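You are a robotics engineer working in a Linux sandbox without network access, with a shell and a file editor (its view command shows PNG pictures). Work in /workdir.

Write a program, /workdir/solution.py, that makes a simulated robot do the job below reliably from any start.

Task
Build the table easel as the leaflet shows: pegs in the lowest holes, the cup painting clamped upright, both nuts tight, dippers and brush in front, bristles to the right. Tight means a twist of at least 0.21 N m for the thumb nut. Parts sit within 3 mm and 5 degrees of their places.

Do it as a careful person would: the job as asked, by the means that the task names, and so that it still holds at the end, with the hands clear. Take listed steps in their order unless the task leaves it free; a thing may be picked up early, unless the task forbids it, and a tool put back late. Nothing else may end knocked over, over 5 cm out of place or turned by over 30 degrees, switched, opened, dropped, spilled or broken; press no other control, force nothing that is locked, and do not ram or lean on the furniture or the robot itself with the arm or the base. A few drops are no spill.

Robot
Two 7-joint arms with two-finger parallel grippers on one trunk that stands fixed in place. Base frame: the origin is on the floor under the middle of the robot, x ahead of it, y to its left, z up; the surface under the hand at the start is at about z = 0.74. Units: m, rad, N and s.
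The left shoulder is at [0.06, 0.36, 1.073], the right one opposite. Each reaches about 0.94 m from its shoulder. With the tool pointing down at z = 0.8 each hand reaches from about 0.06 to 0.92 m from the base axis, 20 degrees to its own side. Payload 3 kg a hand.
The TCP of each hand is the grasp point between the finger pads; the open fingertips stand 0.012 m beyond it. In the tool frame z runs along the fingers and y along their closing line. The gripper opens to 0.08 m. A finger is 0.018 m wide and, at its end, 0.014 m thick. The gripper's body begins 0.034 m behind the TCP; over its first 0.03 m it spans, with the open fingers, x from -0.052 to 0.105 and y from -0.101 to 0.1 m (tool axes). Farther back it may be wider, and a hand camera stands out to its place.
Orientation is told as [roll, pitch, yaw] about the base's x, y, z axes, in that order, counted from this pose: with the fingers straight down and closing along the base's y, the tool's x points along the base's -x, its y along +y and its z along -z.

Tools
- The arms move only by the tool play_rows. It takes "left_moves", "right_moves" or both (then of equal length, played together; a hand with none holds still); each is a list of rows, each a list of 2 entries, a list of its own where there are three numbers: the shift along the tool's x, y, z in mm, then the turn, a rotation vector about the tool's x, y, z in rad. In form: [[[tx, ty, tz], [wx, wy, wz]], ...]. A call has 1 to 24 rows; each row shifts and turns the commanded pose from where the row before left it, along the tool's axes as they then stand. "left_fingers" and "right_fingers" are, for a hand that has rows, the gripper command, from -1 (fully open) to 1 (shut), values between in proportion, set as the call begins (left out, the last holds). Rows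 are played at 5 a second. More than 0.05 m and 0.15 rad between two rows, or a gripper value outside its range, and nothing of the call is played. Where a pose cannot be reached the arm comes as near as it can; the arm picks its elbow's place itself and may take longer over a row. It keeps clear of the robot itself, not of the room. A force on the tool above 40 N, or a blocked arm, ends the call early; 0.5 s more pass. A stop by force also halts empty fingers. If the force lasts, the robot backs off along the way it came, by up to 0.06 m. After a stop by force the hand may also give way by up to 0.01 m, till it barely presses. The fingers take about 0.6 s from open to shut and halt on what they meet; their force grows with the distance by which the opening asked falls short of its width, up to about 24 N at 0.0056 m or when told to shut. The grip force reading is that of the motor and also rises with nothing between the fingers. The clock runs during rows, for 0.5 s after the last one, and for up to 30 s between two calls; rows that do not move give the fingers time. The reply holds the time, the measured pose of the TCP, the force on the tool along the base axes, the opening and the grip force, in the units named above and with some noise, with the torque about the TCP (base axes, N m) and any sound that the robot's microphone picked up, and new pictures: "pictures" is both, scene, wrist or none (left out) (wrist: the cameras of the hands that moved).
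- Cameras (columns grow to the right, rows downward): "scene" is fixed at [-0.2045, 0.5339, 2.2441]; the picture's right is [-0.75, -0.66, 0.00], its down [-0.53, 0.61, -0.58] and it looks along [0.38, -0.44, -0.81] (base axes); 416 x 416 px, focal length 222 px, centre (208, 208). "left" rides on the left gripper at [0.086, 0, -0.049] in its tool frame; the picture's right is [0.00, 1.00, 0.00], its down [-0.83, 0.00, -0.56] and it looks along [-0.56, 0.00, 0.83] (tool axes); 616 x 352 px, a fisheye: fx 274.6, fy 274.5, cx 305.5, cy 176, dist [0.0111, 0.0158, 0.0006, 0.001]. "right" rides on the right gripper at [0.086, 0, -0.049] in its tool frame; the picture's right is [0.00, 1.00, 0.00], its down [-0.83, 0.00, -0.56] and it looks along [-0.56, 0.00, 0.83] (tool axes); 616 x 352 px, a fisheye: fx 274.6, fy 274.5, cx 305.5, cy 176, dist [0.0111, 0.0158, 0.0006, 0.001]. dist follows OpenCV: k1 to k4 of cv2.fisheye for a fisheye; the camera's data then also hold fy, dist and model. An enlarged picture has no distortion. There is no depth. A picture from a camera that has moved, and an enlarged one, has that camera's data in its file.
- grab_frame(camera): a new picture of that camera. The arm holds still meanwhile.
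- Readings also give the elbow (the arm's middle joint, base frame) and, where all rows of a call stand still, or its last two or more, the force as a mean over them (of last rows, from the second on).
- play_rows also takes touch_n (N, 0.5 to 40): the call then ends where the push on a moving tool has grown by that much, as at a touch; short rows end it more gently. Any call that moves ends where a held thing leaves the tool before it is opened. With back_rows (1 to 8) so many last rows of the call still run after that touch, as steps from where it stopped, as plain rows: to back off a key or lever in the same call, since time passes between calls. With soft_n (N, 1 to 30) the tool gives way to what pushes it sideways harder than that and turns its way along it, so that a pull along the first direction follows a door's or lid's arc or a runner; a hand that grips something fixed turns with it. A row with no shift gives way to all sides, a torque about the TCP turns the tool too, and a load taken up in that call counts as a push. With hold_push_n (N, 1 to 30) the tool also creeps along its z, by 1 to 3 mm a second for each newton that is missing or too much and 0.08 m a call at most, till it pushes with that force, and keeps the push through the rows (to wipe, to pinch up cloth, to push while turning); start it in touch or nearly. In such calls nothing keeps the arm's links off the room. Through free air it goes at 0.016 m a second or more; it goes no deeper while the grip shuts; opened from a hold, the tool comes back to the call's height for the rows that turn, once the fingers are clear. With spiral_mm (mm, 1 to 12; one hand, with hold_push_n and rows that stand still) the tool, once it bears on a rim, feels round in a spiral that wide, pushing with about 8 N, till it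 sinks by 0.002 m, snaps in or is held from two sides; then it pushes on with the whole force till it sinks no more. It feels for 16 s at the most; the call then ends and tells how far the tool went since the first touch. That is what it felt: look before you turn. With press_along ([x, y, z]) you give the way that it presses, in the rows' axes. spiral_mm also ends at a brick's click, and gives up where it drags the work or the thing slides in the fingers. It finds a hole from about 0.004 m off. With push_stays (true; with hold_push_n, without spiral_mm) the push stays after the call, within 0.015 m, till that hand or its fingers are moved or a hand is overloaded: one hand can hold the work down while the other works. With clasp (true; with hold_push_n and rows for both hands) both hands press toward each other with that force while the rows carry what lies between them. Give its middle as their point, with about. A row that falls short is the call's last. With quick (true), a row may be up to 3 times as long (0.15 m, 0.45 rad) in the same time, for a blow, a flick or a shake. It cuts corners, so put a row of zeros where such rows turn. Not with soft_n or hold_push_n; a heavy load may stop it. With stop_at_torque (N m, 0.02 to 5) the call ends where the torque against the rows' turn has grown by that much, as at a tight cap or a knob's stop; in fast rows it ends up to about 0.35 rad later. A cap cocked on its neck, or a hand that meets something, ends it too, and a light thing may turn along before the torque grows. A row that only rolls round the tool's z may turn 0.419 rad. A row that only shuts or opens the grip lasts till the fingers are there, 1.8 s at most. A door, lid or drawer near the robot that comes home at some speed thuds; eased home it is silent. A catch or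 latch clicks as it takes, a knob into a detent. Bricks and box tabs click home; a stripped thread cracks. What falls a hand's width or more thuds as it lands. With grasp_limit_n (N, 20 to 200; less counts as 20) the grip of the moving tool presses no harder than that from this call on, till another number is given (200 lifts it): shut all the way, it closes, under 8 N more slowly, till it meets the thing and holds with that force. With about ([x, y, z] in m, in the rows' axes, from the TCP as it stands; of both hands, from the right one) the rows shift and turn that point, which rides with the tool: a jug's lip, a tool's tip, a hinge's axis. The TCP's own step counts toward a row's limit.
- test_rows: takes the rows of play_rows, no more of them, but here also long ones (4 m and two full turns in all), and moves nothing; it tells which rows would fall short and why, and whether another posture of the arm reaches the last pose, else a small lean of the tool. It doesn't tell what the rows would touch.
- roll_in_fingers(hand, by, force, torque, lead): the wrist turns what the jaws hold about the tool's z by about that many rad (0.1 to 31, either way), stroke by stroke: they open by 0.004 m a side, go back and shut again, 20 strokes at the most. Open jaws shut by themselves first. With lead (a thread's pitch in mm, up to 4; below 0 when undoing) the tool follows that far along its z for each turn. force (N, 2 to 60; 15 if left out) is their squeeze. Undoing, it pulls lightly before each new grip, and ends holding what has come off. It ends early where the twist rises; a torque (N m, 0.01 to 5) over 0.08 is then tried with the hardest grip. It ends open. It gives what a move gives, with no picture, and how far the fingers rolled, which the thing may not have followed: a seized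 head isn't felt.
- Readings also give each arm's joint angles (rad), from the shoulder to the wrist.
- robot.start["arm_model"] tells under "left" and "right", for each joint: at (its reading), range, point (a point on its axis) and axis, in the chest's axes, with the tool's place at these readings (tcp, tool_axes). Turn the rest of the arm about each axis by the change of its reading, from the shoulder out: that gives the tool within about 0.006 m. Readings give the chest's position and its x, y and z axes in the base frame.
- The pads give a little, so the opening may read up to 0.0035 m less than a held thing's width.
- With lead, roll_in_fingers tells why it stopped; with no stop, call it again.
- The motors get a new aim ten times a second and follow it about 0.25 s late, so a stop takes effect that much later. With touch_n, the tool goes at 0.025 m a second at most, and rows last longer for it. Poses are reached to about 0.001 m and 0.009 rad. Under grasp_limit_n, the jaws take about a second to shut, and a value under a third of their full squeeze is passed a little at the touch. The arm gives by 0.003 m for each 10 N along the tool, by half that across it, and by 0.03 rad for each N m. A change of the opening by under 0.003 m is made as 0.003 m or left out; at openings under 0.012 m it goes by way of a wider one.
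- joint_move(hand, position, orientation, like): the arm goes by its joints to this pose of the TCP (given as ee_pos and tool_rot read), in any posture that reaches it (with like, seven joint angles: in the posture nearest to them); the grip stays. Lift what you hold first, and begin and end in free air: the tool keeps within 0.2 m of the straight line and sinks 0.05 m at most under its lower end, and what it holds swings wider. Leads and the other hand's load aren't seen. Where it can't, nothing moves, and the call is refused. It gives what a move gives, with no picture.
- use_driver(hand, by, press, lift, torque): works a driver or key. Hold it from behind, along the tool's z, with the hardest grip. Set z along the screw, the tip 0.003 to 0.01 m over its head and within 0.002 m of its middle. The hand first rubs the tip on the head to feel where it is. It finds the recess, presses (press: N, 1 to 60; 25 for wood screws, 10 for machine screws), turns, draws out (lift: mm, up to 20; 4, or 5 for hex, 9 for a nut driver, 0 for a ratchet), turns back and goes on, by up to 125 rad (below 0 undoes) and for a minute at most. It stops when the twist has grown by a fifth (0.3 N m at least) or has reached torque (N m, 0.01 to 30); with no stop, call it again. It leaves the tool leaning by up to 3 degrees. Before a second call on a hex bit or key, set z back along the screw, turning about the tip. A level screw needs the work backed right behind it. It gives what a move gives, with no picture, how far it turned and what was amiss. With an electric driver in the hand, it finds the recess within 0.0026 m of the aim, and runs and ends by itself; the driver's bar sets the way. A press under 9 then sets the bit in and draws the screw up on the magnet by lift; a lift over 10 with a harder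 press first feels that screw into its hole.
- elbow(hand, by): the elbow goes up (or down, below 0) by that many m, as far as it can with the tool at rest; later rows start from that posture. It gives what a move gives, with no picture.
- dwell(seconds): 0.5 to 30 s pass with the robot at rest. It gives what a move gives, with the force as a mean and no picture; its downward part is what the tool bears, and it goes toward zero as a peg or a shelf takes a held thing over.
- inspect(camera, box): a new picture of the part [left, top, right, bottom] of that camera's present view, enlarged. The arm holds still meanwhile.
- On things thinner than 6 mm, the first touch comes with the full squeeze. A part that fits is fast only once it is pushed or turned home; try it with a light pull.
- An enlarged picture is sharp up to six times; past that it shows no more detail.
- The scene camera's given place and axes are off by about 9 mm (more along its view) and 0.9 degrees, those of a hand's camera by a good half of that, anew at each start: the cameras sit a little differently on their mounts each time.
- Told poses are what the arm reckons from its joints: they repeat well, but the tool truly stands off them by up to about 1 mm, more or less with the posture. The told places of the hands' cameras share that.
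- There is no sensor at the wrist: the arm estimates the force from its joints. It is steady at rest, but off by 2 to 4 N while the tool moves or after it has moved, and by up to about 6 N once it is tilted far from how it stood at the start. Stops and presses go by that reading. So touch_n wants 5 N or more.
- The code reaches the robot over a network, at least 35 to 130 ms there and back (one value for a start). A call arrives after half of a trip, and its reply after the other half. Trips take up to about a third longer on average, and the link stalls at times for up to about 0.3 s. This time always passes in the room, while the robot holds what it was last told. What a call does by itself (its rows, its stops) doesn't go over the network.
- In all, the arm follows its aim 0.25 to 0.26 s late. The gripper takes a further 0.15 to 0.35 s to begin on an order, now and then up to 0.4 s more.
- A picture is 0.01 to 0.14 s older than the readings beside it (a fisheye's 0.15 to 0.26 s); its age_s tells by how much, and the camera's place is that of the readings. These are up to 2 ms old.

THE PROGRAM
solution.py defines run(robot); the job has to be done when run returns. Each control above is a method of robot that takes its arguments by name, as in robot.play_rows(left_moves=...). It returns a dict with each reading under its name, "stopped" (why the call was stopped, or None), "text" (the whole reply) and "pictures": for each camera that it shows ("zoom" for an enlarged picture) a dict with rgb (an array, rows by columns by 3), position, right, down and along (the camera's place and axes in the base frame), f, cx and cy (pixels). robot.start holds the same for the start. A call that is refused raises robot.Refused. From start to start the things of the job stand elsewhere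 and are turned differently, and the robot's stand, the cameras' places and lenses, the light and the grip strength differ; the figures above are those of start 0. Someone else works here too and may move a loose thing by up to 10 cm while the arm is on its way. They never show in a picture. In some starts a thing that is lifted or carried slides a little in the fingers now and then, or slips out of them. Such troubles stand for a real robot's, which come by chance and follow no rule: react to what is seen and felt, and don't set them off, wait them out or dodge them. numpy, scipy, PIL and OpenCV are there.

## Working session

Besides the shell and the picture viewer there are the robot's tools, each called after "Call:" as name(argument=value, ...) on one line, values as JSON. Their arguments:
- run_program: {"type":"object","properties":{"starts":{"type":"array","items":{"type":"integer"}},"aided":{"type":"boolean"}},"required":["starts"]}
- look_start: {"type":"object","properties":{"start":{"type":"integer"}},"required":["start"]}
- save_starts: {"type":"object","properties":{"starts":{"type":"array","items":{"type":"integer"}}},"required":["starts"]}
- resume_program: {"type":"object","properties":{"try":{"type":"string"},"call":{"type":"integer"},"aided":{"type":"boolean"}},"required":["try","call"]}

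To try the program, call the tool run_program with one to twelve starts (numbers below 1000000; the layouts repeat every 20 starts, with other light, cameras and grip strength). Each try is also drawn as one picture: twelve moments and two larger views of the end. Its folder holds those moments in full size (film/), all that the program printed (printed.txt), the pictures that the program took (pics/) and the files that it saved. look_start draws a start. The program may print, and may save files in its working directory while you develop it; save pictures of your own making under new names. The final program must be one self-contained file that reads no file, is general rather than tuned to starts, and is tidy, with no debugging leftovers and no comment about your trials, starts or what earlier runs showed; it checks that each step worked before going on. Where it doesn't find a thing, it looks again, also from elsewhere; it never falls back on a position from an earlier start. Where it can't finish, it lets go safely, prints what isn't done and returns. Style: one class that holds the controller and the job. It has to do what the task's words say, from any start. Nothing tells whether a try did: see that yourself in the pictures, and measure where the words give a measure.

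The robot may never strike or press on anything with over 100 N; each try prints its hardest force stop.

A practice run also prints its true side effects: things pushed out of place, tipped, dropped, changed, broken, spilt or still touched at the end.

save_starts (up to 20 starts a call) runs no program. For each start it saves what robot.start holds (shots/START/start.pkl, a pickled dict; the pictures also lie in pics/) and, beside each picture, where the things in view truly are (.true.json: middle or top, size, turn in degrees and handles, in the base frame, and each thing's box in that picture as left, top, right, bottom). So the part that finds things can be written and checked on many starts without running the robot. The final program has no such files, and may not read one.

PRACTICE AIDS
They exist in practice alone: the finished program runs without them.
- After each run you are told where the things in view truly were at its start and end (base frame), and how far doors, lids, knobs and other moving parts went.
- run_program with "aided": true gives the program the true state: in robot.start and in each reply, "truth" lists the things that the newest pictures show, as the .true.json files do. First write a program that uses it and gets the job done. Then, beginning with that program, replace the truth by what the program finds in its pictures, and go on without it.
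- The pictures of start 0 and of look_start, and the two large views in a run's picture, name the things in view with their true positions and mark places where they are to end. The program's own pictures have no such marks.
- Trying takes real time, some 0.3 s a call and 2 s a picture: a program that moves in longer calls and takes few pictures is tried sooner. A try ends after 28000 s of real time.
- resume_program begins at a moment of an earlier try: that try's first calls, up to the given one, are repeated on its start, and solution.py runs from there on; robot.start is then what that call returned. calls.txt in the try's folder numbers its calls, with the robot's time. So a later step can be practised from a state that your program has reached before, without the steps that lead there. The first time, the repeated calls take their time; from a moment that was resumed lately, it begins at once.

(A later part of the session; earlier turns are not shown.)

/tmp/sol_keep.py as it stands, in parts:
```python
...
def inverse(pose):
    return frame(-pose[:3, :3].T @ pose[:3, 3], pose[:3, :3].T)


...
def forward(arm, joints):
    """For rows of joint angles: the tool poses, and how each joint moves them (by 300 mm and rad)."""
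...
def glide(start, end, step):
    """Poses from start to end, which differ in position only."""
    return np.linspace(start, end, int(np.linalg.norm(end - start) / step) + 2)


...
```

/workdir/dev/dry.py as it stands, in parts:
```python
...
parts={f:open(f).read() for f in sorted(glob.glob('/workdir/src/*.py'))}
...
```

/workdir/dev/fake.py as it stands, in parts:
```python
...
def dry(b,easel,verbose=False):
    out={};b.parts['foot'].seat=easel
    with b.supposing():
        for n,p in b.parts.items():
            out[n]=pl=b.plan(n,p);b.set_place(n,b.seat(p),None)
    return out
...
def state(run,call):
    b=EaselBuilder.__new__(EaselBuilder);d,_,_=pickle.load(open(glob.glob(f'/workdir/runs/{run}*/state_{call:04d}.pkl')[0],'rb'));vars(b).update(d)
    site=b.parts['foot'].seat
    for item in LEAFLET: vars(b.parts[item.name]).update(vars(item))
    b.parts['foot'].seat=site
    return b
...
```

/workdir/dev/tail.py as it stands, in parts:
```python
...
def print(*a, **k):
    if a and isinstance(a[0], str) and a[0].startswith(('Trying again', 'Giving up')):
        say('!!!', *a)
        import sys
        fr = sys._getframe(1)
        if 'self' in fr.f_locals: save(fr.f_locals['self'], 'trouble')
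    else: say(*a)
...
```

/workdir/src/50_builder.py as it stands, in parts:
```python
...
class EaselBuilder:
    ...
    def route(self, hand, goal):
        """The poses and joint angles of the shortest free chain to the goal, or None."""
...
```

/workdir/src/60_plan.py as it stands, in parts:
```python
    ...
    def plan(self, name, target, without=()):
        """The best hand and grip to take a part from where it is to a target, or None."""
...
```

```bash
cd /workdir; cat src/35_arm.py; sed -n 95,290p src/50_builder.py
```

```text
# ---------------------------------------------------------------- the arm and its room

HANDS = ('left', 'right')
OTHER = {'left': 'right', 'right': 'left'}
DOWN = spin(Y, 180)
OPEN = 80.0
HAND_BLOCKS = np.array([box(-21, 21, -102, 102, -60, -34), box(-30, 30, -102, 102, -106, -60),
                        box(-52, -20, -17, 17, -82, -46), box(20, 85, -6, 6, -100, -66),
                        box(-45, 45, -35, 35, -170, -105), box(-30, 30, -95, 95, -150, -106)])
CAMERA_MOUNT, CAMERA_BLOCKS = shift(90, 0, -65.5) @ spin(Y, -34), np.array([box(-13, 13, -13, 13, -13, 13)])
WRIST_BLOCKS = np.array([box(-48, 48, -48, 48, -90, 54), box(46, 140, -56, 56, -54, 54)])
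FOREARM_BLOCKS = np.array([box(-70, 70, -70, 70, 100, 440), box(-66, 66, 25, 142, -66, 210)])


def finger_blocks(opening):
    return np.array([box(-half, half, side * opening / 2, side * (opening / 2 + thick), z0, z1) for side in (1, -1)
                     for half, thick, z0, z1 in ((9, 14, -8, 12), (10.5, 22, -20, -8), (10.5, 27, -34, -20))])


def frames(origins, x_axes, z_axes):
    poses = np.tile(np.eye(4), (len(origins), 1, 1))
    poses[:, :3] = np.stack([x_axes, np.cross(z_axes, x_axes), z_axes, origins], 2)
    return poses


def posture(arm, positions, directions):
    """How the arm stands, elbow up, with the tool at these positions and pointing in these directions."""
    flange = positions - 207 * directions
    side = unit(np.cross(Z, flange - arm.shoulder))
    back = unit(np.cross(side, directions))
    wrist = flange + 88 * back
    span = np.linalg.norm(wrist - arm.shoulder, axis=1, keepdims=True)
    out = (wrist - arm.shoulder) / span
    ahead = (span ** 2 + 327 ** 2 - 393 ** 2) / (2 * span)
    elbow = arm.shoulder + ahead * out + np.sqrt(np.maximum(327 ** 2 - ahead ** 2, 0)) * np.cross(out, side)
    forearm = unit(wrist - elbow)
    bend = np.degrees(np.arctan2(-(forearm * back).sum(1), (forearm * directions).sum(1))) - 12
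    return Record(side=side, back=back, span=span[:, 0], bend=bend, lean=np.abs((directions * side).sum(1)),
                  wrist=frames(flange, back, directions), forearm=frames(wrist, unit(np.cross(side, forearm)), -forearm))


def twist(arm, tools):
    """The last joint's angle in degrees, counted from the middle of its range."""
    back = posture(arm, tools[:, :3, 3], tools[:, :3, 2]).back
    turn = np.arctan2((back * tools[:, :3, 1]).sum(1), (back * tools[:, :3, 0]).sum(1))
    return wrapped(np.degrees(turn) - arm.middle)


def strain(arm, tools):
    """How awkward tool poses are for the arm: 0 at ease, 1 at the limit."""
    stance = posture(arm, tools[:, :3, 3], tools[:, :3, 2])
    return np.max([(stance.span - 660) / 48, (330 - stance.span) / 60, (10 - stance.bend) / 30,
                   (stance.bend - 120) / 30, (stance.lean - 0.3) / 0.45, (np.abs(twist(arm, tools)) - 125) / 30,
                   (0.6 + tools[:, 2, 2]) / 0.4, np.zeros(len(tools))], 0)


def forward(arm, joints):
    """For rows of joint angles: the tool poses, and how each joint moves them (by 300 mm and rad)."""
    poses, lines = np.tile(np.eye(4), (len(joints), 1, 1)), []
    for point, axis, change in zip(arm.points, arm.axes, (joints - arm.joints).T):
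        lines.append((poses[:, :3, :3] @ point + poses[:, :3, 3], poses[:, :3, :3] @ axis))
        turn = np.tile(np.eye(4), (len(joints), 1, 1))
        turn[:, :3, :3] = Rotation.from_rotvec(np.outer(change, axis)).as_matrix()
        poses = poses @ frame(point) @ turn @ frame(-point)
    poses = poses @ arm.first
    return poses, np.stack([np.hstack([np.cross(axis, poses[:, :3, 3] - point) / 300, axis]) for point, axis in lines], 2)


def joints_for(arm, tools, start=None):
    """The joint angles that put the tool at each of the poses: elbow up, or as a straight move from start leaves them."""
    out = tools[:, :3, 3] - 207 * tools[:, :3, 2] - arm.shoulder
    joints = np.tile([0, 0.3, 0, 1.9, 0, 1.0, 0], (len(tools), 1))
    joints[:, 0] = np.arctan2(out[:, 1], out[:, 0]) * np.sign(arm.axes[0, 2])
    joints[:, 6] = np.radians(twist(arm, tools) + arm.middle) * arm.sense
    if start is not None:
        joints[:] = start
    for _ in range(25):
        poses, gains = forward(arm, joints)
        turn = Rotation.from_matrix(tools[:, :3, :3] @ poses[:, :3, :3].swapaxes(1, 2)).as_rotvec()
        upright = -joints * (0, 0, 0.5, 0, 0.15, 0, 0) * (start is None)
        error = np.hstack([(tools - poses)[:, :3, 3] / 300, turn]) - (gains @ upright[..., None])[..., 0]
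        change = upright + (np.linalg.pinv(gains) @ error[..., None])[..., 0]
        joints += change / np.maximum(1, np.abs(change).max(1, keepdims=True) / 0.3)
    return joints


def glide(start, end, step):
    """Poses from start to end, which differ in position only."""
    return np.linspace(start, end, int(np.linalg.norm(end - start) / step) + 2)


def rows_through(start, legs):
    """Rows for play_rows that lead from start through legs of (pose, longest step)."""
    rows = []
    for end, step in legs:
        turn = as_six(inverse(start) @ end)[3:]
        count = int(max(np.linalg.norm((end - start)[:3, 3]) / step, np.linalg.norm(turn) / 0.145)) + 1
        stride = start[:3, :3].T @ (end - start)[:3, 3] / count
        rows += [[Rotation.from_rotvec(-turn * k / count).apply(stride).tolist(), (turn / count).tolist()]
                 for k in range(count)]
        start = end
    return rows


def solids(poses, blocks, margin=0.0):
    """Blocks placed at poses: for each its centre, its three axes and its half sizes."""
    poses = np.reshape(poses, (-1, 1, 4, 4))
    placed = np.empty((len(poses), len(blocks), 5, 3))
    placed[:, :, 1:4] = poses[..., :3, :3].swapaxes(-1, -2)
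    placed[:, :, 0] = np.einsum('pbij,bi->pbj', placed[:, :, 1:4], blocks.mean(1)) + poses[..., :3, 3]
    placed[:, :, 4] = (blocks[:, 1] - blocks[:, 0]) / 2 + margin
    return placed


def arm_solids(arm, tools, margin=0.0):
    stance, inward = posture(arm, tools[:, :3, 3], tools[:, :3, 2]), np.diag([1, -np.sign(arm.middle), 1, 1])
    return np.hstack([solids(tools, HAND_BLOCKS, margin), solids(tools @ CAMERA_MOUNT, CAMERA_BLOCKS, margin),
                      solids(stance.wrist, WRIST_BLOCKS, margin), solids(stance.forearm @ inward, FOREARM_BLOCKS, margin)])


def clearance(moving, fixed, plenty=40.0):
    """For each set of moving solids, the least gap to the fixed ones (negative where they overlap)."""
    def half_extent(items, axes):
        return np.einsum('nai,ni->na', np.abs(axes @ items[:, 1:4].swapaxes(1, 2)), items[:, 4])

    flat = moving.reshape(-1, 5, 3)
    apart = np.abs(flat[:, None, 0] - fixed[:, 0]) - half_extent(flat, np.eye(3))[:, None] - half_extent(fixed, np.eye(3))
    i, j = np.nonzero(apart.max(2) < plenty)
    a, b = flat[i], fixed[j]
    axes = np.hstack([a[:, 1:4], b[:, 1:4], unit(np.cross(a[:, 1:4, None], b[:, None, 1:4]) + 1e-6).reshape(-1, 9, 3)])
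    gaps = np.abs(np.einsum('nai,ni->na', axes, b[:, 0] - a[:, 0])) - half_extent(a, axes) - half_extent(b, axes)
    least = np.full(len(flat), float(plenty))
    np.minimum.at(least, i, gaps.max(1))
    return least.reshape(moving.shape[:2]).min(1)

    def arrive(self, hand, goal, stopped):
        """Raises if a move did not end at its goal. A load that is stopped a second time is left on what it met."""
        arm, short = self.arms[hand], np.linalg.norm((self.tool(hand) - goal)[:3, 3])
        if stopped or short > 1.5:
            arm.aim = self.told(hand)
        if stopped and arm.held:
            plan = self.parts[arm.held].plan
            plan.stops += 1
            if plan.stops > 1:
                self.abandon(arm.held)
        if stopped or short > 6:
            raise RuntimeError(f'the {hand} hand did not get there ({stopped or "it fell short"})')

    @staticmethod
    def fingers(hand, opening):
        return {f'{hand}_fingers': float(np.clip(1 - 2 * opening / OPEN, -1, 1))}

    def set_fingers(self, hand, opening):
        self.call('play_rows', **{f'{hand}_moves': [STILL]}, **self.fingers(hand, opening))

    # ------------------------------------------------------------ where things are

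    def base_pose(self, base):
        return np.eye(4) if base is None else self.tool(base) if base in HANDS else self.place(base)

    def place(self, name):
        return self.base_pose(self.parts[name].base) @ self.parts[name].pose

    def set_place(self, name, pose, base):
        """base: the hand or the part that it moves with, or None."""
        self.parts[name].base, self.parts[name].pose = base, inverse(self.base_pose(base)) @ pose

    def bodies(self, without=()):
        """Pose and blocks of the tray and of every part whose place is known."""
        known = [(self.place(name), part.kind.model.blocks) for name, part in self.parts.items()
                 if part.pose is not None and name not in without]
        return known + ([] if self.tray is None else [(self.tray, TRAY.blocks)])

    def hand_bodies(self, hand):
        tool = self.tool(hand)
        return [(tool, HAND_BLOCKS), (tool, finger_blocks(self.opening(hand))), (tool @ CAMERA_MOUNT, 1.3 * CAMERA_BLOCKS)]

    def obstacles(self, without=()):
        room = (shift(900, -300, MAT_HEIGHT) if self.tray is None else self.tray, ROOM_BLOCKS)
        return np.vstack([solids(*body)[0] for body in [room, *self.bodies(without)]])

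    def arm_room(self, hand, tool=None, margin=20):
        """The room that an arm takes with its tool at a pose; if none is given, once it has made way."""
        arm = self.arms[hand]
        tools = (tool if tool is not None else self.tool(hand) if arm.held else arm.park)[None]
        return np.vstack([arm_solids(arm, tools, margin)[0], solids(tools, finger_blocks(self.opening(hand)), margin / 2)[0]])

    def surroundings(self, hand, names):
        """What a hand has to keep clear of while it works on these parts."""
        return np.vstack([self.obstacles(names), self.arm_room(OTHER[hand])])

    # ------------------------------------------------------------ finding a way

    def free_room(self, hand, tools, fixed):
        """The least gap of the arm, its fingers and its load at each of the tool poses."""
        arm = self.arms[hand]
        moving = [arm_solids(arm, tools), solids(tools, finger_blocks(self.opening(hand) if arm.held else OPEN))]
        if arm.held:
            part = self.parts[arm.held]
            moving.append(solids(tools @ part.pose, part.kind.model.blocks))
        return clearance(np.hstack(moving), fixed)

    def ways(self, hand, goal):
        """Poses to pass, and chains of their numbers from the tool (0) to the goal (1), the shortest first.
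        A chain's first and last legs are straight, the others go by the joints."""
        arm, poses, chains = self.arms[hand], [self.tool(hand), goal], [(0, 0, 1, 1)]
        for height in range(820, 1400, 50):
            first = len(poses)
            for end in poses[:2]:
                inward = unit((arm.shoulder - end[:3, 3]) * (1, 1, 0))
                poses += [moved(end, max(height - end[2, 3], 0) * Z + pull)
                          for pull in (0, 70 * inward, 160 * inward, end[:3, 2] * (-100, -100, 0))]
            poses.append(moved(arm.park, (height - arm.park[2, 3]) * Z))
            for up, down in itertools.product((0, *range(first, first + 4)), (1, *range(first + 4, first + 8))):
                chains += [(0, up, down, 1), (0, up, first + 8, down, 1)]
        poses = np.array(poses)
        return poses, sorted(set(chains), key=lambda chain: 25 * len(set(chain)) + np.linalg.norm(
            np.diff(poses[list(chain), :3, 3], axis=0), axis=1).sum())

    def route(self, hand, goal):
        """The poses and joint angles of the shortest free chain to the goal, or None."""
        arm, other = self.arms[hand], OTHER[hand]
        fixed = np.vstack([self.obstacles([arm.held]), self.arm_room(other, self.tool(other))])
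        poses, chains = self.ways(hand, goal)
        joints, room = joints_for(arm, poses), self.free_room(hand, poses, fixed)
        leaving = list({chain[1] for chain in chains})
        joints[leaving] = joints_for(arm, poses[leaving], self.angles(hand))
        most_strain = max(1.05, strain(arm, poses[:2]).max() + 0.05)
        usable = (strain(arm, poses) < most_strain) & ((room > 10) | (np.arange(len(poses)) < 2))

        @functools.cache
        def spare(start, end, straight):
            """The least room on a leg; near the ends of the way it need be no more than there."""
            if straight:
                tools = glide(poses[start], poses[end], 12)
            else:
                tools = forward(arm, glide(joints[start], joints[end], 0.03))[0]
                if tools[:, 2, 3].min() < min(poses[[start, end], 2, 3]) - 40:
                    return 0.0
            if strain(arm, tools).max() > most_strain:
                return 0.0
            from_ends = np.linalg.norm(tools[:, None, :3, 3] - poses[:2, :3, 3], axis=2)
            gaps = self.free_room(hand, tools, fixed)
            return np.where(gaps < (room[:2] - 1 + from_ends / 8).min(1), gaps, np.maximum(gaps, 25)).min()

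        for wanted, chain in itertools.product((25, 10), chains):
            if usable[list(chain)].all() and all(spare(*leg, k in (0, len(chain) - 2)) >= wanted
                                                 for k, leg in enumerate(zip(chain, chain[1:])) if leg[0] != leg[1]):
                return poses[list(chain)], joints[list(chain)]
        return None

    def follow(self, hand, poses, joints):
        """Goes along a route. If its first leg leaves the arm in another posture than foreseen, the rest is planned anew."""
        arm = self.arms[hand]
        if not np.allclose(poses[0], poses[1]):
            self.move(hand, [poses[1]], 30)
            if np.abs(self.angles(hand) - joints[1]).max() > 0.15:
                return self.travel(hand, poses[-1])
        for pose, angles in zip(poses[2:-1], joints[2:-1]):
            turn = Rotation.from_matrix(arm.tilt.T @ (pose @ DOWN)[:3, :3]).as_euler('xyz')
            reply = self.call('joint_move', hand=hand, position=list(pose[:3, 3] / 1000), orientation=list(turn),
                              like=list(angles))
            arm.aim = self.told(hand)
            self.arrive(hand, pose, reply['stopped'])
        if not np.allclose(poses[-2], poses[-1]):
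            self.move(hand, [poses[-1]], 30)

    def travel(self, hand, goal):
        """Goes to a pose through free air; the other hand makes way if it has to."""
        other = OTHER[hand]
        near = self.free_room(hand, goal[None], self.arm_room(other, self.tool(other)))[0] < 10
        way = None if near and not self.arms[other].held else self.route(hand, goal)
        if way is None and not self.arms[other].held and not self.parked(other):
            aside = self.route(other, self.arms[other].park)
            if aside:
                self.follow(other, *aside)
            way = self.route(hand, goal)
        if way is None:
            raise RuntimeError(f'no free way for the {hand} hand')
        self.follow(hand, *way)
        if not self.arms[hand].held and self.opening(hand) < OPEN - 4:
            self.set_fingers(hand, OPEN)

    def parked(self, hand):
        return np.linalg.norm((self.tool(hand) - self.arms[hand].park)[:3, 3]) < 20

    # ------------------------------------------------------------ looking

    def view_of(self, hand, picture):
        arm, tool = self.arms[hand], self.tool(hand)
        mount = inverse(self.told(hand)) @ self.told_camera(picture)
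        image = cv2.GaussianBlur(np.sqrt(np.asarray(picture['rgb'], np.float32) / 255), (0, 0), 0.7)
        return Record(by=hand, image=image, camera=tool @ mount @ arm.lens_error, f=picture['f'], dist=picture.get('dist'),
                      centre=np.array([picture['cx'], picture['cy']]) - 0.5, grain=0.015,
                      hand=(tool, finger_blocks(self.opening(hand)) + [[-2], [2]]),
                      other=self.hand_bodies(OTHER[hand]))

    def snap(self, hand, points=None):
        """A picture; given points, one that is enlarged round them."""
        if points is not None:
            whole = self.view_of(hand, self.arms[hand].picture)
            lens = self.tool(hand) @ self.arms[hand].lens @ self.arms[hand].lens_error
            pixels, size = project(whole, carry(inverse(lens), points)), np.array(whole.image.shape[1::-1])
            low, high = np.clip([pixels.min(0), pixels.max(0)], 0, size)
            half = np.minimum(np.maximum((high - low) / 2 + 8, 50), size / 2)
            if half.max() < 220:
                middle = np.clip((low + high) / 2, half, size - half)
                reply = self.call('inspect', camera=hand, box=[int(edge) for edge in (*(middle - half), *(middle + half))])
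                return coarser(self.view_of(hand, reply['pictures']['zoom']), points.mean(0))
        return self.view_of(hand, self.call('grab_frame', camera=hand)['pictures'][hand])

    def sees(self, hand, points):
        arm = self.arms[hand]
        whole = self.view_of(hand, arm.picture)
        return in_picture(whole, project(whole, carry(inverse(self.tool(hand) @ arm.lens), points))).all()

    def viewpoints(self, hand, points, distances, elevations, without=(), room=20):
        """Reachable, free tool poses whose camera is aimed at the points, and the share of them that each sees."""
        arm, middle = self.arms[hand], points.mean(0)
        tools = np.array([frame(middle) @ spin(Z, yaw) @ spin(Y, elevation) @ frame(turn=np.c_[Y, Z, X])
                          @ shift(z=-distance) @ inverse(arm.lens)
                          for yaw, elevation, distance in itertools.product(range(0, 360, 15), elevations, distances)])
        tools = tools[strain(arm, tools) < 0.8]
        tools = tools[self.free_room(hand, tools, self.surroundings(hand, [arm.held])) >= room]
        screens = self.bodies(without)
        if self.arms[OTHER[hand]].held:
            screens += self.hand_bodies(OTHER[hand])
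        eyes = np.repeat((tools @ arm.lens)[:, :3, 3], len(points), 0)
        targets = np.tile(points, (len(tools), 1))
        blocked = np.any([hidden(carry(inverse(pose), targets), carry(inverse(pose), eyes), blocks)
```

```bash
cd /workdir; cat src/60_plan.py; cat /tmp/t9.py; cat dev/dry.py
```

```text
    # ------------------------------------------------------------ choosing a grip

    def effort(self, hand, runs, opening, fixed):
        """The cost of each run of tool poses: infinite where it is out of reach or has no room."""
        arm, length = self.arms[hand], runs.shape[1]
        worst = strain(arm, runs.reshape(-1, 4, 4)).reshape(-1, length).max(1)
        cost, reached = np.full(len(runs), np.inf), worst <= 1
        if reached.any():
            tools = runs[reached].reshape(-1, 4, 4)
            room = np.minimum(clearance(arm_solids(arm, tools), fixed, 14),
                              5 * clearance(solids(tools, finger_blocks(opening)), fixed, 3)).reshape(-1, length).min(1)
            cost[reached] = np.where(room > 2, 6 * worst[reached] ** 2 + (14 - room) ** 2 / 12, np.inf)
        return cost + np.abs(twist(arm, runs[:, 0]) + arm.middle) / 200

    def fetching(self, hand, tools, way_out, grip, fixed):
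        """The cost of coming to each of the tool poses along the fingers, and of leaving it by a shift."""
        runs = np.stack([tools, tools @ shift(z=-25), tools @ shift(z=-HOVER), moved(tools, way_out)], -3)
        return self.effort(hand, runs.reshape(-1, 4, 4, 4), grip.opening, fixed).reshape(tools.shape[:-2])

    def taking(self, hand, name, grip, fixed):
        """The cost of taking a part with a grip, the tool's pose for it, and the like turn of the part that it holds."""
        sort = self.parts[name].kind
        askew = np.array([shift(z=grip.depth) @ spin(X, lean) @ shift(z=-grip.depth) for lean in sort.leans])
        tools = ((self.place(name) @ sort.alike @ grip.pose)[:, None] @ askew).reshape(-1, 4, 4)
        cost = self.fetching(hand, tools, self.way_out(name), grip, fixed) + np.tile(np.abs(sort.leans) / 2, len(sort.alike))
        for tried in self.tried:
            cost += 10 * (np.linalg.norm(((tools - tried) @ shift(z=-HOVER))[:, :3, 3], axis=1) < 8)
        return cost.min(), tools[np.argmin(cost)], sort.alike[np.argmin(cost) // len(askew)]

    def can_take(self, name, without=()):
        fixed = {hand: self.surroundings(hand, [name, *without]) for hand in HANDS}
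        return any(self.taking(hand, name, grip, fixed[hand])[0] < np.inf
                   for hand in HANDS for grip in self.parts[name].kind.grips)

    def giving(self, hand, name, grip, target, fixed):
        """The cost of setting a part at a target with a grip, and which of its like turns is best for that."""
        alike, goal = self.parts[name].kind.alike, self.seat(target) @ target.short
        tools, away = goal @ alike @ grip.pose, goal[:3, :3] @ (target.entry + 25 * unit(target.entry))
        runs = np.stack([moved(tools, share * away) for share in (0, 0.25, 0.5, 1)], 1)
        cost = self.effort(hand, runs, grip.opening, fixed)
        return cost.min(), alike[np.argmin(cost)]

    def way_out(self, name):
        """The shift that frees a part from its seat or its holder, or lifts it."""
        part, place = self.parts[name], self.place(name)
        if part.base in self.parts:
            return place[:3, :3] @ (part.short[:3, 3] + part.entry + 10 * unit(part.entry))
        if part.holder is not None and np.linalg.norm((place - self.tray @ part.holder)[:3, 3]) < 8:
            return place[:3, :3] @ part.kind.draw
        return 30 * Z

    def plan(self, name, target, without=()):
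        """The best hand and grip to take a part from where it is to a target, or None."""
        fixed = {hand: self.surroundings(hand, [name, *without]) for hand in HANDS}
        best = Record(cost=np.inf)
        for hand, grip in itertools.product(HANDS, sorted(self.parts[name].kind.grips, key=lambda grip: grip.cost)):
            if grip.cost < best.cost:
                cost, tool, like = self.taking(hand, name, grip, fixed[hand])
                if grip.cost + cost < best.cost:
                    more, turn = self.giving(hand, name, grip, target, fixed[hand])
                    if grip.cost + cost + more < best.cost:
                        best = Record(cost=grip.cost + cost + more, name=name, target=target, hand=hand, grip=grip,
                                      tool=tool, like=like, turn=turn, attempts=0, stops=0)
        return best if best.cost < np.inf else None

    def seat(self, target):
        """Where a part belongs, from where the parts that are to carry it now are."""
        if len(target.on) < 2:
            return self.base_pose(target.on[0] if target.on else None) @ target.seat
        feet, tops = (np.array([carry(self.place(post), height * Z) for post in target.on]) for height in (0, 215))
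        up = unit(tops.mean(0) - feet.mean(0))
        return frames([feet.mean(0)], [unit(np.cross(tops[1] - tops[0], up))], [up])[0] @ target.seat

    @contextlib.contextmanager
    def supposing(self):
        """Places that are set within it are forgotten afterwards."""
        kept = [(part, part.pose, part.base) for part in self.parts.values()]
        yield
        for part, pose, base in kept:
            part.pose, part.base = pose, base

    def movable_after(self, name):
        """The parts of later steps that can be set aside."""
        names = list(self.parts)
        return [other for other in names[names.index(name) + 1:] if self.parts[other].holder is None]

    def rehearse(self):
        """The cost of the rest of the job."""
        total = 0.0
        with self.supposing():
            for name, part in self.parts.items():
                if part.stage != 'done':
                    plan = self.plan(name, part)
                    if not plan:
                        total, plan = total + 25, self.plan(name, part, self.movable_after(name))
                    total += plan.cost if plan else 25 if part.holder is None else 200
                    self.set_place(name, self.seat(part), None)
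        return total

    def room_at(self, name, places):
        """How far a part would be from the holders and the other parts at each of the places on the mat."""
        others = [*self.bodies([name])[:-1], (self.tray, TRAY.blocks[1:])]
        return clearance(solids(np.array(places), self.parts[name].kind.model.blocks),
                         np.vstack([solids(*body)[0] for body in others]), 25)

    def choose_site(self):
        """Chooses the free place on the mat where the arms can build the easel most easily."""
        sites = [self.tray @ shift(-215, y) @ spin(Z, yaw) for y in range(270, 390, 20) for yaw in (0, 15, 30)]
        costs = []
        for site, gap in zip(sites, self.room_at('foot', sites)):
            self.parts['foot'].seat = site
            costs.append(self.rehearse() + (25 - gap) / 3 if gap > 5 else np.inf)
        if min(costs) == np.inf:
            raise RuntimeError('there is no room to build the easel')
        self.parts['foot'].seat = sites[np.argmin(costs)]

    def free_spots(self, name, rests):
        """Targets on the mat or beside it where a part can be laid down in one of the rests, the nearest first."""
        sort, foot, chosen = self.parts[name].kind, self.parts['foot'], []
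        for rest in rests:
            spots = []
            for ground, yaw in itertools.product(GROUNDS, range(0, 360 // likes_of(sort, rest), 30)):
                points = carry(spin(Z, yaw) @ rest, corners(sort.model.bounds))
                low, high = ground[0] - points.min(0), ground[1] - points.max(0)
                spots += [self.tray @ shift(x, y, ground[0, 2]) @ spin(Z, yaw) @ rest
                          for x in np.arange(low[0], high[0], 30) for y in np.arange(low[1], high[1], 30)]
            with self.supposing():
                if foot.stage != 'done':
                    self.set_place('foot', foot.seat, None)
                room = self.room_at(name, spots)
            spots = [spot for spot, gap in zip(spots, np.minimum(room, self.room_at(name, spots))) if gap > 20]
            chosen += spots[::len(spots) // 200 + 1]
        chosen.sort(key=lambda spot: np.linalg.norm((spot - self.place(name))[:3, 3]))
        return [target((), spot, 10 * spot[2, :3], slack=15) for spot in chosen]

    def set_aside(self, name, possible, without):
        """The best plan to lay a part on a free spot, the way it lies now, so that something becomes possible, or None."""
        plans = []
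        for spot in self.free_spots(name, [rest_of(self.parts[name].kind, self.place(name))]):
            with self.supposing():
                self.set_place(name, spot.seat, None)
                helps = len(plans) < 8 and possible(without)
            plan = helps and self.plan(name, spot)
            if plan:
                with self.supposing():
                    self.set_place(name, spot.seat, None)
                    plans.append((plan.cost + self.rehearse(), plan))
        return min(plans, key=lambda item: item[0])[1] if plans else None

    def make_room(self, name, possible):
        """A plan to set aside one of the fewest parts of later steps without which something is possible, or None."""
        movable = self.movable_after(name)
        for count in range(1, len(movable) + 1) if possible(movable) else ():
            groups = [set(group) for group in itertools.combinations(movable, count) if possible(group)]
            plans = (self.set_aside(other, possible, group - {other}) for group in groups for other in sorted(group)
                     if self.can_take(other))
            if groups:
                return next(filter(None, plans), None)
        return None

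    def relay(self, name):
        """The first plan of the cheapest chain that takes a part to its seat by way of free spots, or None.
        At each spot the part is laid down, perhaps turned over, and taken with another grip or by the other hand."""
        part, spots = self.parts[name], self.free_spots(name, self.parts[name].kind.rests)
        places = np.array([self.place(name), *(spot.seat for spot in spots)])[:, None] @ part.kind.alike
        fixed = {hand: self.surroundings(hand, [name]) for hand in HANDS}
        holds = list(itertools.product(HANDS, part.kind.grips))
        table = np.array([np.hstack([self.fetching(hand, some @ grip.pose, 35 * Z, grip, fixed[hand]).min(1)
                                     for some in np.array_split(places, 1 + places.size // 30000)]) + grip.cost / 2
                          for hand, grip in holds])
        from_hold = np.array([self.giving(hand, name, grip, part, fixed[hand])[0] + grip.cost / 2 for hand, grip in holds])
        for _ in range(4):
            from_place = (table + from_hold[:, None]).min(0) + 20
            from_hold = np.minimum(from_hold, (table + from_place).min(1))
        costs = ((table[:, :1] + table).min(0) + from_place)[1:] + np.arange(len(spots)) / 50
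        plans = (self.plan(name, spots[best]) for best in np.argsort(costs)[:10] if costs[best] < np.inf)
        return next(filter(None, plans), None)

    def detour(self, name):
        """A plan to lay the part, or one that is in its way, elsewhere so that it can be put in its seat afterwards."""
        part = self.parts[name]
        brought, taken = functools.partial(self.plan, name, part), functools.partial(self.can_take, name)
        plan = self.make_room(name, brought) or (self.relay(name) if taken() else self.make_room(name, taken))
        if not plan:
            part.lost = True
            raise RuntimeError(f'no hand can bring the {name} to its seat')
        return plan
__name__='x'
exec(open('/workdir/dev/dry.py').read())
b=state('065_start259',373); n='right nut'; part=b.parts[n]; plan=part.plan; hand=plan.hand; arm=b.arms[hand]
goal=b.goal(plan,32)@inverse(part.pose)
fixed=np.vstack([b.obstacles([n]), b.arm_room('left', b.tool('left'))])
poses,chains=b.ways(hand,goal)
joints=joints_for(arm,poses); room=b.free_room(hand,poses,fixed); st=strain(arm,poses)
print('angles',b.angles(hand))
for i in [0,1]+list(range(2,60)): print(i,poses[i,:3,3].round(),poses[i,:3,2],'tw %.0f strain %.2f room %.0f'%(twist(arm,poses[i:i+1])[0],st[i],room[i]),joints[i])
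# kinematic dry run: no pictures, no contacts; only planning, routing and viewpoints are exercised
import sys,os,io,copy
os.environ['OMP_NUM_THREADS']=os.environ['OPENBLAS_NUM_THREADS']='1'
src=open('/workdir/dev/fake.py').read().split('\n')
import glob,re
parts={f:open(f).read() for f in sorted(glob.glob('/workdir/src/*.py'))}
more=''.join(v for f,v in parts.items() if '/src/6' in f)
exec(compile(''.join(v for f,v in parts.items() if '/src/6' not in f).replace('#MORE#\n',more),'sol','exec'))
exec('\n'.join(src[:1]+src[3:]))
def stand(b,hand,tool,q=None):
    b.readings[f'{hand}_ee_pos']=list(tool[:3,3]/1000); b.readings[f'{hand}_tool_rot']=list(Rotation.from_matrix((tool@DOWN)[:3,:3]).as_euler('xyz'))
    b.readings[f'{hand}_joint angles']=list(joints_for(b.arms[hand],tool[None],q)[0]); b.arms[hand].aim=tool
class Dry(EaselBuilder):
    width=0; takes=()
    def call(self,control,**a):
        if control=='joint_move':
            stand(self,a['hand'],frame(1000*np.array(a['position']),Rotation.from_euler('xyz',a['orientation']).as_matrix())@DOWN,np.array(a['like']))
        if control=='play_rows':
            for h in HANDS:
                if f'{h}_moves' in a:
                    t=self.told(h)
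                    for s,w in a[f'{h}_moves']: t=t@frame(s,w)
                    stand(self,h,t,self.angles(h))
                if f'{h}_fingers' in a: self.readings[f'{h}_width']=((1-a[f'{h}_fingers'])*40 or self.width)/1000
        if control=='roll_in_fingers': return {'stopped':'torque asked','fingers rolled':17}
        return {'stopped':None}
    def snap(self,hand,points=None): return Record(by=hand,camera=self.tool(hand)@self.arms[hand].lens)
    def sees(self,hand,points): return True
    def observe(self,names,doubt,view): return set(names),doubt*0.03
    def confirm(self,name): return True
    def seek(self,name): self.parts[name].lost=False
    def take(self,plan):
        self.takes+=(f'{plan.name}:{plan.hand[0]}{plan.cost:.0f}',); self.width=plan.grip.width
        if len(self.takes)>14: raise RuntimeError('too many takes')
        try: super().take(plan)
        finally: self.width=self.width if self.arms[plan.hand].held else 0
def base(s):
    f=f'/tmp/drysite{s}.pkl'; b=fake(s); b.__class__=Dry
    if not os.path.exists(f): b.choose_site(); pickle.dump(b.parts['foot'].seat,open(f,'wb'))
    b.parts['foot'].seat=pickle.load(open(f,'rb'))
    for h in HANDS: stand(b,h,b.arms[h].park)
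    return b
LOOSE=['foot','ledge','clamp','rail','right nut','left nut','right dipper','left dipper']
def case(k,names=LOOSE):
    rng=np.random.default_rng(k); s=k%20; b=base(s); name=names[rng.integers(len(names))]
    upto(b,b.parts['foot'].seat,name)
    for n,p in b.parts.items():
        if p.stage=='done' and n!='foot': b.set_place(n,b.place(n),'foot')
    old=b.place(name)
    for _ in range(200):
        d=rng.uniform(40,100); a=rng.uniform(0,2*np.pi); new=moved(old,(d*np.cos(a),d*np.sin(a),0))@spin(Z,rng.uniform(-20,20))
        pts=carry(inverse(b.tray)@new,corners(b.parts[name].kind.model.bounds))*(1,1,0)-(0,0,1)
        if b.room_at(name,[new])[0]>5 and within(pts,TRAY.blocks[0]).mean()>=0.75: b.set_place(name,new,None); break
    return b,name
def trial(k,names=LOOSE):
    b,name=case(k,names); t=time.time(); out=io.StringIO(); where=(inverse(b.parts['foot'].seat)@b.place(name))[:2,3].round()
    with contextlib.redirect_stdout(out):
        try: b.persist(b.install,name); res='ok'
        except RuntimeError as e: res='FAIL '+str(e)
    print(k,name,where,res,b.takes,set(out.getvalue().replace('Trying again: ','').split('\n'))-{''} or '',f'{time.time()-t:.0f}s',flush=True)
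if __name__=='__main__':
    for k in eval(sys.argv[1]): trial(k,*map(eval,sys.argv[2:]))
```

```bash
cd /workdir; cat src/62_handle.py; cat src/64_steps.py
```

```text
    # ------------------------------------------------------------ taking and setting down

    def take(self, plan):
        name, hand, grip = plan.name, plan.hand, plan.grip
        part, way_out = self.parts[name], self.way_out(name)
        self.set_place(name, self.place(name) @ plan.like, part.base)
        on_part = inverse(self.place(name)) @ plan.tool
        self.tried.append(plan.tool)
        self.travel(hand, plan.tool @ shift(z=-HOVER))
        resting = spread((2.5, 2.5, 0.7), (1, 1, 1.5), frame(turn=self.place(name)[:3, :3].T))
        part.lost = True
        if not self.observe([name], resting, self.snap(hand, self.extent(name, 12)))[0]:
            raise RuntimeError(f'the {name} is not where it was')
        tool = self.place(name) @ on_part
        for opening in (grip.opening, grip.width + 4):
            self.move(hand, [tool @ shift(z=-30)], 15, **self.fingers(hand, opening))
            self.play(hand, [(tool @ shift(z=grip.sink), 4)] * 2, touch_n=7)
            if (inverse(tool) @ self.tool(hand))[2, 3] > -2.5:
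                break
        else:
            self.move(hand, [tool @ shift(z=-HOVER)], 15)
            raise RuntimeError(f'the fingers met something beside the {name}')
        self.set_fingers(hand, 0)
        if not -4.5 < self.opening(hand) - grip.width < 7:
            self.set_fingers(hand, grip.opening)
            self.move(hand, [tool @ shift(z=-HOVER)], 15)
            raise RuntimeError(f'the {name} is not between the fingers')
        off = as_six(inverse(self.tool(hand)) @ self.place(name) @ grip.pose)
        place = self.place(name)
        part.taken_from = part if part.base else target((), place, place[:3, :3].T @ way_out, slack=12)
        self.arms[hand].held, part.plan, part.stage, part.lost = name, plan, 'held', False
        part.base, part.pose = hand, nudge(off * (1, 0, 1, 0, 1, 0)) @ inverse(grip.pose)
        self.move(hand, [moved(tool, way_out)], 4)

    def check_grip(self, hand):
        """Raises if the part that a hand should hold is gone."""
        name = self.arms[hand].held
        if self.opening(hand) < 0.6 * self.parts[name].plan.grip.width - 1:
            self.abandon(name)
            raise RuntimeError(f'the {name} slipped out of the fingers')

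    def abandon(self, name):
        """Opens the fingers where they are, so that they drag nothing along; the part has to be found again."""
        part, hand = self.parts[name], self.parts[name].plan.hand
        self.let_go(name, self.place(name), None, 'loose')
        part.lost, self.arms[hand].aim = True, self.told(hand)
        self.set_fingers(hand, part.plan.grip.opening)

    def let_go(self, name, place, base, stage):
        part = self.parts[name]
        self.arms[part.plan.hand].held, part.stage = None, stage
        self.set_place(name, place, base)

    def gap_doubt(self, names, doubt, points):
        """The doubt (3 x 3) about where points of the first part are, counted from the nearest of the others."""
        places, total = [self.place(name) for name in names], 0
        for point in points:
            link = np.zeros((3, len(names), 6))
            others = sorted(range(1, len(names)), key=lambda i: np.linalg.norm(places[i][:3, 3] - point))
            for i, sign in zip([0, *others], (1, -1)):
                link[:, i] = sign * adjoint(moved(places[i], -point))[:3]
            total = total + link.reshape(3, -1) @ doubt @ link.reshape(3, -1).T
        return total / len(points)

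    def sight(self, plan, goal):
        """Looks at a held part and at what is to carry it in the same pictures, till it is sure how they lie."""
        name, on = plan.name, plan.target.on
        part, names = self.parts[name], [name, *on]
        doubt = block_diag(spread((2, 0.7, 2), (0.2, 2, 0.4), inverse(part.pose)) * plan.attempts ** 2,
                           *(spread((1.5, 1.5, 0.5), (0.1, 0.1, 0.5) if other == 'foot' else (0.6, 0.6, 0.15)) for other in on))
        joints, way = carry(self.place(name), part.kind.joints), unit(goal[:3, :3] @ part.entry)
        points, views, seen = np.vstack([joints, carry(goal, part.kind.joints)]), [], set()
        if self.sees(plan.hand, points):
            seen, doubt = self.observe(names, doubt, self.snap(plan.hand, around(points, 30)))
        for _ in range(4):
            gap = self.gap_doubt(names, doubt, joints)
            if len(seen) == len(names) and np.trace(gap) - 0.8 * way @ gap @ way < (0.5 + 0.15 * len(views)) ** 2:
                return
            views.append(self.look(points, (170, 240, 320, 400), (15, 30, 45, 60), names, 45, gap, views))
            more, doubt = self.observe(names, doubt, views[-1])
            seen |= more
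        if len(seen) < len(names):
            self.parts['foot'].lost = not seen.issuperset(on)
            raise RuntimeError(f'the {min(set(names) - seen)} is not where it should be')

    def goal(self, plan, height=0.0):
        """Where a held part is to be when it is so far before the place where it is let go."""
        return self.seat(plan.target) @ plan.target.short @ frame(height * unit(plan.target.entry)) @ plan.turn

    def way_to(self, plan, height):
        return carry(self.goal(plan, height) - self.place(plan.name), self.parts[plan.name].kind.joints.mean(0))

    def height(self, plan):
        way = self.way_to(plan, 0)
        return way @ (way - self.way_to(plan, 1))

    def line_up(self, plan):
        """Brings a held part to just before what is to carry it. If it touches sooner, it hangs that much lower."""
        part, hand, length = self.parts[plan.name], plan.hand, np.linalg.norm(plan.target.entry)
        self.travel(hand, self.goal(plan, length + 25) @ inverse(part.pose))
        if self.play(hand, [(self.goal(plan, length + 10) @ inverse(part.pose), 3)] * 2, touch_n=10):
            self.set_place(plan.name, moved(self.place(plan.name), self.way_to(plan, length)), hand)
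            raise RuntimeError(f'the {plan.name} has slid in the fingers')
        if plan.target.on:
            self.sight(plan, self.goal(plan, length))
        self.move(hand, [self.goal(plan, length + 8) @ inverse(part.pose)], 3)

    def enter(self, plan):
        """Feels the way in; where the part meets a rim, it tries again a little to the side. Tells whether it got in."""
        name, hand, target = plan.name, plan.hand, plan.target
        length, held = np.linalg.norm(target.entry), self.parts[name].pose
        inside = max(length - 5, 0) if target.press else 0
        across = self.goal(plan)[:3, :3] @ np.array([np.roll(unit(target.entry), k) for k in (1, 2)]).T
        for aside in PECKS:
            self.set_place(name, moved(self.tool(hand) @ held, across @ aside), hand)
            self.slide(hand, [(self.way_to(plan, length + 4), 2)] * 2)
            if not self.slide(hand, [(self.way_to(plan, inside), 1)], touch_n=6) or self.height(plan) < target.slack:
                return True
        self.parts[name].pose = held
        return False

    def put(self, plan):
        name, hand, target = plan.name, plan.hand, plan.target
        length, way_to = np.linalg.norm(target.entry), functools.partial(self.way_to, plan)
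        plan.attempts += 1
        self.line_up(plan)
        free = self.force(hand)
        if self.enter(plan) and target.press:
            near = min(self.height(plan), 3)
            self.slide(hand, [(way_to(near), 4.5), (way_to(-2 - 0.5 * target.press), 1)], touch_n=target.press)
        left = self.height(plan)
        if left > target.slack:
            self.slide(hand, [(way_to(length + 10), 4)])
            raise RuntimeError(f'the {name} stopped {left:.0f} mm short')
        self.ease(hand, unit(way_to(1) - way_to(0)), free)
        clear = way_to(length + 25)
        stage = 'set' if target is self.parts[name] else 'loose'
        if target.on:
            self.let_go(name, self.place(name) @ inverse(plan.turn), 'foot', stage)
        else:
            self.let_go(name, target.seat, None, stage)
        self.set_fingers(hand, plan.grip.opening)
        self.slide(hand, [(clear, 10)])
        self.arms[hand].aim = self.told(hand)
        if stage == 'loose' and len(self.parts[name].kind.rests) > 1:
            self.parts[name].lost = not self.confirm(name)

    def put_back(self, plan):
        """Sets a held part down where it was taken."""
        plan.target, plan.turn = self.parts[plan.name].taken_from, np.eye(4)
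        self.put(plan)

    def ease(self, hand, back, free):
        """Backs off till the force on the tool is about what it was in free air."""
        for _ in range(3):
            push = (self.force(hand) - free) @ back
            if push < 4:
                return
            self.slide(hand, [(0.3 * push * back, 2)] * 2)

    def push(self, name, spot, pitches):
        """Pushes a part along the x axis of spot with the tips of the shut fingers, till they are at that spot."""
        tools = np.array([spot @ spin(Z, yaw) @ spin(Y, -pitch) @ DOWN @ shift(7.5, 0, -10.5)
                          for yaw in (0, 10, -10) for pitch in pitches])
        runs = np.stack([moved(tools, -back * spot[:3, 0]) for back in (0, 20)], 1)
        costs = {hand: self.effort(hand, runs, 0, self.surroundings(hand, [name])) + np.arange(len(tools)) / 3
                 + np.linalg.norm((self.tool(hand) - spot)[:3, 3]) / 60 for hand in HANDS}
        hand = min(HANDS, key=lambda hand: costs[hand].min())
        if costs[hand].min() == np.inf:
            raise RuntimeError(f'there is no room to push the {name}')
        end, before = runs[np.argmin(costs[hand])]
        self.travel(hand, before @ shift(z=-45))
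        self.set_fingers(hand, 0)
        self.move(hand, [before], 10)
        self.slide(hand, [((end - self.tool(hand))[:3, 3], 1.5)] * 2, touch_n=12)
        self.move(hand, [before, before @ shift(z=-45)], 10)

    def review(self, name, doubt):
        """Looks at a part that has been let go, and at what carries it."""
        part, names, views = self.parts[name], [name, *self.parts[name].on], []
        edges = part.kind.model.edges
        points = carry(self.place(name), edges[::len(edges) // 30, 0])
        doubt = block_diag(doubt, *[spread(1, (0.4, 0.8, 0.2))] * len(part.on))
        for _ in range(3):
            views.append(self.look(points, (260, 340), (15, 30, 45), [name], 35, self.gap_doubt(names, doubt, points), views))
            if name in self.observe(names, doubt, views[-1])[0]:
                return
        part.lost = self.parts['foot'].lost = True
        raise RuntimeError(f'the {name} is not where it was put')

    def offset(self, name):
        """How far a part is from its seat."""
        part = self.parts[name]
        return np.linalg.norm(carry(self.place(name) - self.seat(part), part.kind.joints.mean(0)))

    # ------------------------------------------------------------ the steps of the leaflet

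    def straighten(self, name):
        """The painting leans forward in its groove; under the clamp it stays as it is pushed."""
        for further in np.arange(4) * 1.2:
            self.review(name, spread((1, 1, 0.7), (0.3, 2.5, 0.3)))
            lean = np.degrees(as_six(inverse(self.place('foot')) @ self.place(name))[4])
            if lean > -2:
                return
            upright = self.place(name) @ spin(Y, -1.2 - lean)
            self.push(name, upright @ shift(further - 2, 0, 95), (42, 46, 38, 50))
            self.set_place(name, upright, 'foot')
        raise RuntimeError(f'the {name} does not stay upright')

    def roll(self, name, squeeze, most):
        """Runs a nut down its stud, by about so many rad in all, and tells whether it got tight.
        The hand sinks and strays a little as it rolls, so it is set right between the calls.
        Where the pads slip before the higher torque, the lower one will do: it is still above what counts as tight."""
        part = self.parts[name]
        grip = part.kind.grips[0]
        choices = {hand: self.giving(hand, name, grip, part, self.surroundings(hand, [name])) for hand in HANDS}
        hand = min(HANDS, key=lambda hand: choices[hand][0])
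        self.travel(hand, self.seat(part) @ part.short @ choices[hand][1] @ grip.pose @ shift(z=-35))
        if not self.observe([name], spread((1.5, 1.5, 0.3), 0.5), self.snap(hand, self.extent(name, 12)))[0]:
            self.review(name, spread((2, 2, 3), 1))
        axis = self.place(name)[:3, 3] * (1, 1, 0) + self.seat(part)[2, 3] * Z
        while True:
            over = axis + (25 - min(part.rolled / (2 * np.pi), 6)) * Z
            self.move(hand, [frame(over) @ spin(Z, heading(self.tool(hand))) @ DOWN], 5, **self.fingers(hand, grip.opening))
            reply = self.call('roll_in_fingers', hand=hand, by=17, force=squeeze, lead=1,
                              torque=float(np.interp(part.rolled, (35, 52), NUT_TORQUES)))
            part.rolled, self.arms[hand].aim = part.rolled + reply['fingers rolled'], self.told(hand)
            if reply['stopped'] or part.rolled > most:
                break
        self.move(hand, [moved(self.tool(hand), 35 * Z)], 10)
        return 'torque asked' in (reply['stopped'] or '')

    def tighten(self, name):
        """This takes a hard squeeze, which jolts the easel; so it waits till both nuts are on their threads."""
        self.install(name)
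        if not self.roll(name, 40, 85):
            raise RuntimeError(f'the {name} does not get tight')

    def finish(self, name):
        """Does what is left to do once a part has been let go at its seat, and checks that it sits there."""
        part = self.parts[name]
        if part.kind.model is PEG:
            self.push(name, self.seat(part) @ shift(PEG.bounds[0, 0] + 0.5), (35, 30, 40))
        if part.kind.model is NUT:
            self.roll(name, 15, 30)
        if part.on:
            self.set_place(name, self.seat(part), 'foot')
        if part.kind.model is CLAMP:
            self.straighten('painting')
        self.review(name, spread(2, (1, 2, 1)) if part.on else spread((2, 2, 0.5), (0.1, 0.1, 1)))
        if part.on and self.offset(name) > 3:
            if part.doubted and part.kind.model is not PEG and part.kind.model is not NUT:
                part.stage = 'loose'
            part.doubted = not part.doubted
            raise RuntimeError(f'the {name} seems to sit {self.offset(name):.0f} mm off')
        part.stage = 'done'

    def install(self, name, stage='done'):
        """Takes a part on from whatever stage it has reached. A nut that has come off may have let its washer off, too."""
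        part = self.parts[name]
        while part.stage not in (stage, 'done') or part.lost:
            lost = [other for other in self.parts if self.parts[other].lost]
            held = [self.parts[arm.held].plan for arm in self.arms.values() if arm.held]
            if lost:
                self.seek(lost[0])
            elif held and held[0].attempts < 3:
                self.put(held[0])
            elif held:
                self.put_back(held[0])
            elif part.stage == 'loose':
                if name in NUTS and part.plan:
                    self.reinstall(name.replace('nut', 'washer'))
                self.take(self.plan(name, part) or self.detour(name))
            else:
                self.finish(name)

    def reinstall(self, name):
        """Looks once more at a part that is only laid on, and puts it back if it has come off."""
        if self.parts[name].stage == 'done':
            self.parts[name].stage = 'set'
        self.install(name)

    def steps(self):
        """The job in its order: what each step is for, its method and the part that it is about.
        Turning a nut shakes the easel, so both nuts are set on their studs before either is turned."""
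        for name in self.parts:
            if name == NUTS[0]:
                yield from ((f'the setting on of the {nut}', self.install, nut, 'set') for nut in NUTS)
            yield f'the {name}', self.install, name
            if name == NUTS[-1]:
                yield from ((f'the tightening of the {nut}', self.tighten, nut) for nut in NUTS)
        yield 'the check of the painting', self.straighten, 'painting'

    def persist(self, step, *arguments):
        """Tries a step several times, avoiding the viewpoints and grips that have failed."""
        self.shunned, self.tried = [], []
        for tries_left in reversed(range(TRIES)):
            try:
                return step(*arguments)
            except RuntimeError as trouble:
                if not tries_left:
                    raise
                print(f'Trying again: {trouble}.')
                self.shunned += [] if self.last_eye is None else [self.last_eye]

    def withdraw(self):
        """Sets down what is still held and takes the hands away from the work."""
        for arm in self.arms.values():
            if arm.held:
                self.put_back(self.parts[arm.held].plan)
        for hand, arm in self.arms.items():
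            self.travel(hand, arm.park)

    def run(self):
        to_do = list(self.steps())
        try:
            self.survey()
            self.choose_site()
            while to_do:
                self.persist(*to_do[0][1:])
                del to_do[0]
            print('The easel is built.')
        except RuntimeError as trouble:
            print(f'Giving up: {trouble}. Not done: {", ".join(item[0] for item in to_do)}.')
        with contextlib.suppress(RuntimeError):
            self.persist(self.withdraw)
```

```bash
cd /workdir; cat > /tmp/t12.py <<'E'
__name__='x'
exec(open('/workdir/dev/dry.py').read())
b=state('065_start259',373); n='right nut'; part=b.parts[n]; plan=part.plan; hand=plan.hand; arm=b.arms[hand]
goal=b.goal(plan,32)@inverse(part.pose)
poses,joints=b.route(hand,goal)
for p,q in zip(poses,joints): print(p[:3,3].round(),p[:3,2].round(2),q.round(2))
for i in range(1,len(poses)-2):
    t=forward(arm,glide(joints[i],joints[i+1],0.03))[0][:,:3,3]
    a,c=poses[i,:3,3],poses[i+1,:3,3]; u=np.clip((t-a)@(c-a)/((c-a)@(c-a)+1e-9),0,1)
    print('stray',np.linalg.norm(t-a-u[:,None]*(c-a),axis=1).max(),'low',t[:,2].min())
print(b.readings['arm_model']['right'] if 'arm_model' in b.readings else '')
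E
python3 /tmp/t12.py; grep -n "joint_move" runs/066_start259/calls.txt | head; grep -l "joint_move was refused" runs/*/printed.txt
```

```text
[774. -93. 798.] [ 0.01  0.71 -0.71] [0.12 1.02 0.16 1.3  0.88 0.86 1.15]
[ 774. -163.  870.] [ 0.01  0.71 -0.71] [0.03 0.84 0.13 1.43 0.86 0.98 1.14]
[ 603. -110. 1041.] [ 0.71 -0.03 -0.71] [ 0.41  0.02 -0.01  2.29 -1.29  0.32 -1.53]
[ 748.  -43. 1041.] [ 0.71 -0.03 -0.71] [ 0.59  0.45 -0.18  1.75 -0.87  0.35 -1.91]
stray 46.86643570232533 low 869.9999999999998
{'at': [0.11624, -0.0274, 0.08133, 2.25636, 0.00367, 0.91071, 0.196], 'range': [[-2.86234, 2.86234], [-1.72788, 1.72788], [-2.86234, 2.86234], [0.10472, 3.03687], [-2.86234, 2.86234], [-0.57596, 3.12414], [-3.64774, 2.07694]], 'point': [[0.06, -0.36, 0.0], [0.06, -0.36, 0.0], [0.0514, -0.361, 0.3159], [0.1323, -0.3448, 0.3181], [0.4797, -0.2756, 0.1485], [0.4797, -0.2756, 0.1485], [0.5662, -0.2584, 0.0417]], 'axis': [[0.0, 0.0, 1.0], [-0.116, 0.9933, 0.0], [-0.0272, -0.0032, 0.9996], [-0.1963, 0.9805, -0.0022], [0.7759, 0.154, -0.6117], [-0.1941, 0.981, 0.0007], [0.0017, 0.0011, -1.0]], 'slides': [False, False, False, False, False, False, False], 'tcp': [0.5664, -0.2583, -0.0583], 'tool_axes': [[-1.0, 0.0007, -0.0017], [0.0007, 1.0, 0.0011], [0.0017, 0.0011, -1.0]]}
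5:5 9.3 s joint_move
6:6 14.7 s joint_move
8:8 17.6 s joint_move
10:10 19.8 s joint_move
12:12 22.3 s joint_move
14:14 25.2 s joint_move
16:16 28.0 s joint_move
18:18 31.4 s joint_move
19:19 36.4 s joint_move
21:21 39.5 s joint_move
runs/066_start259/printed.txt
```

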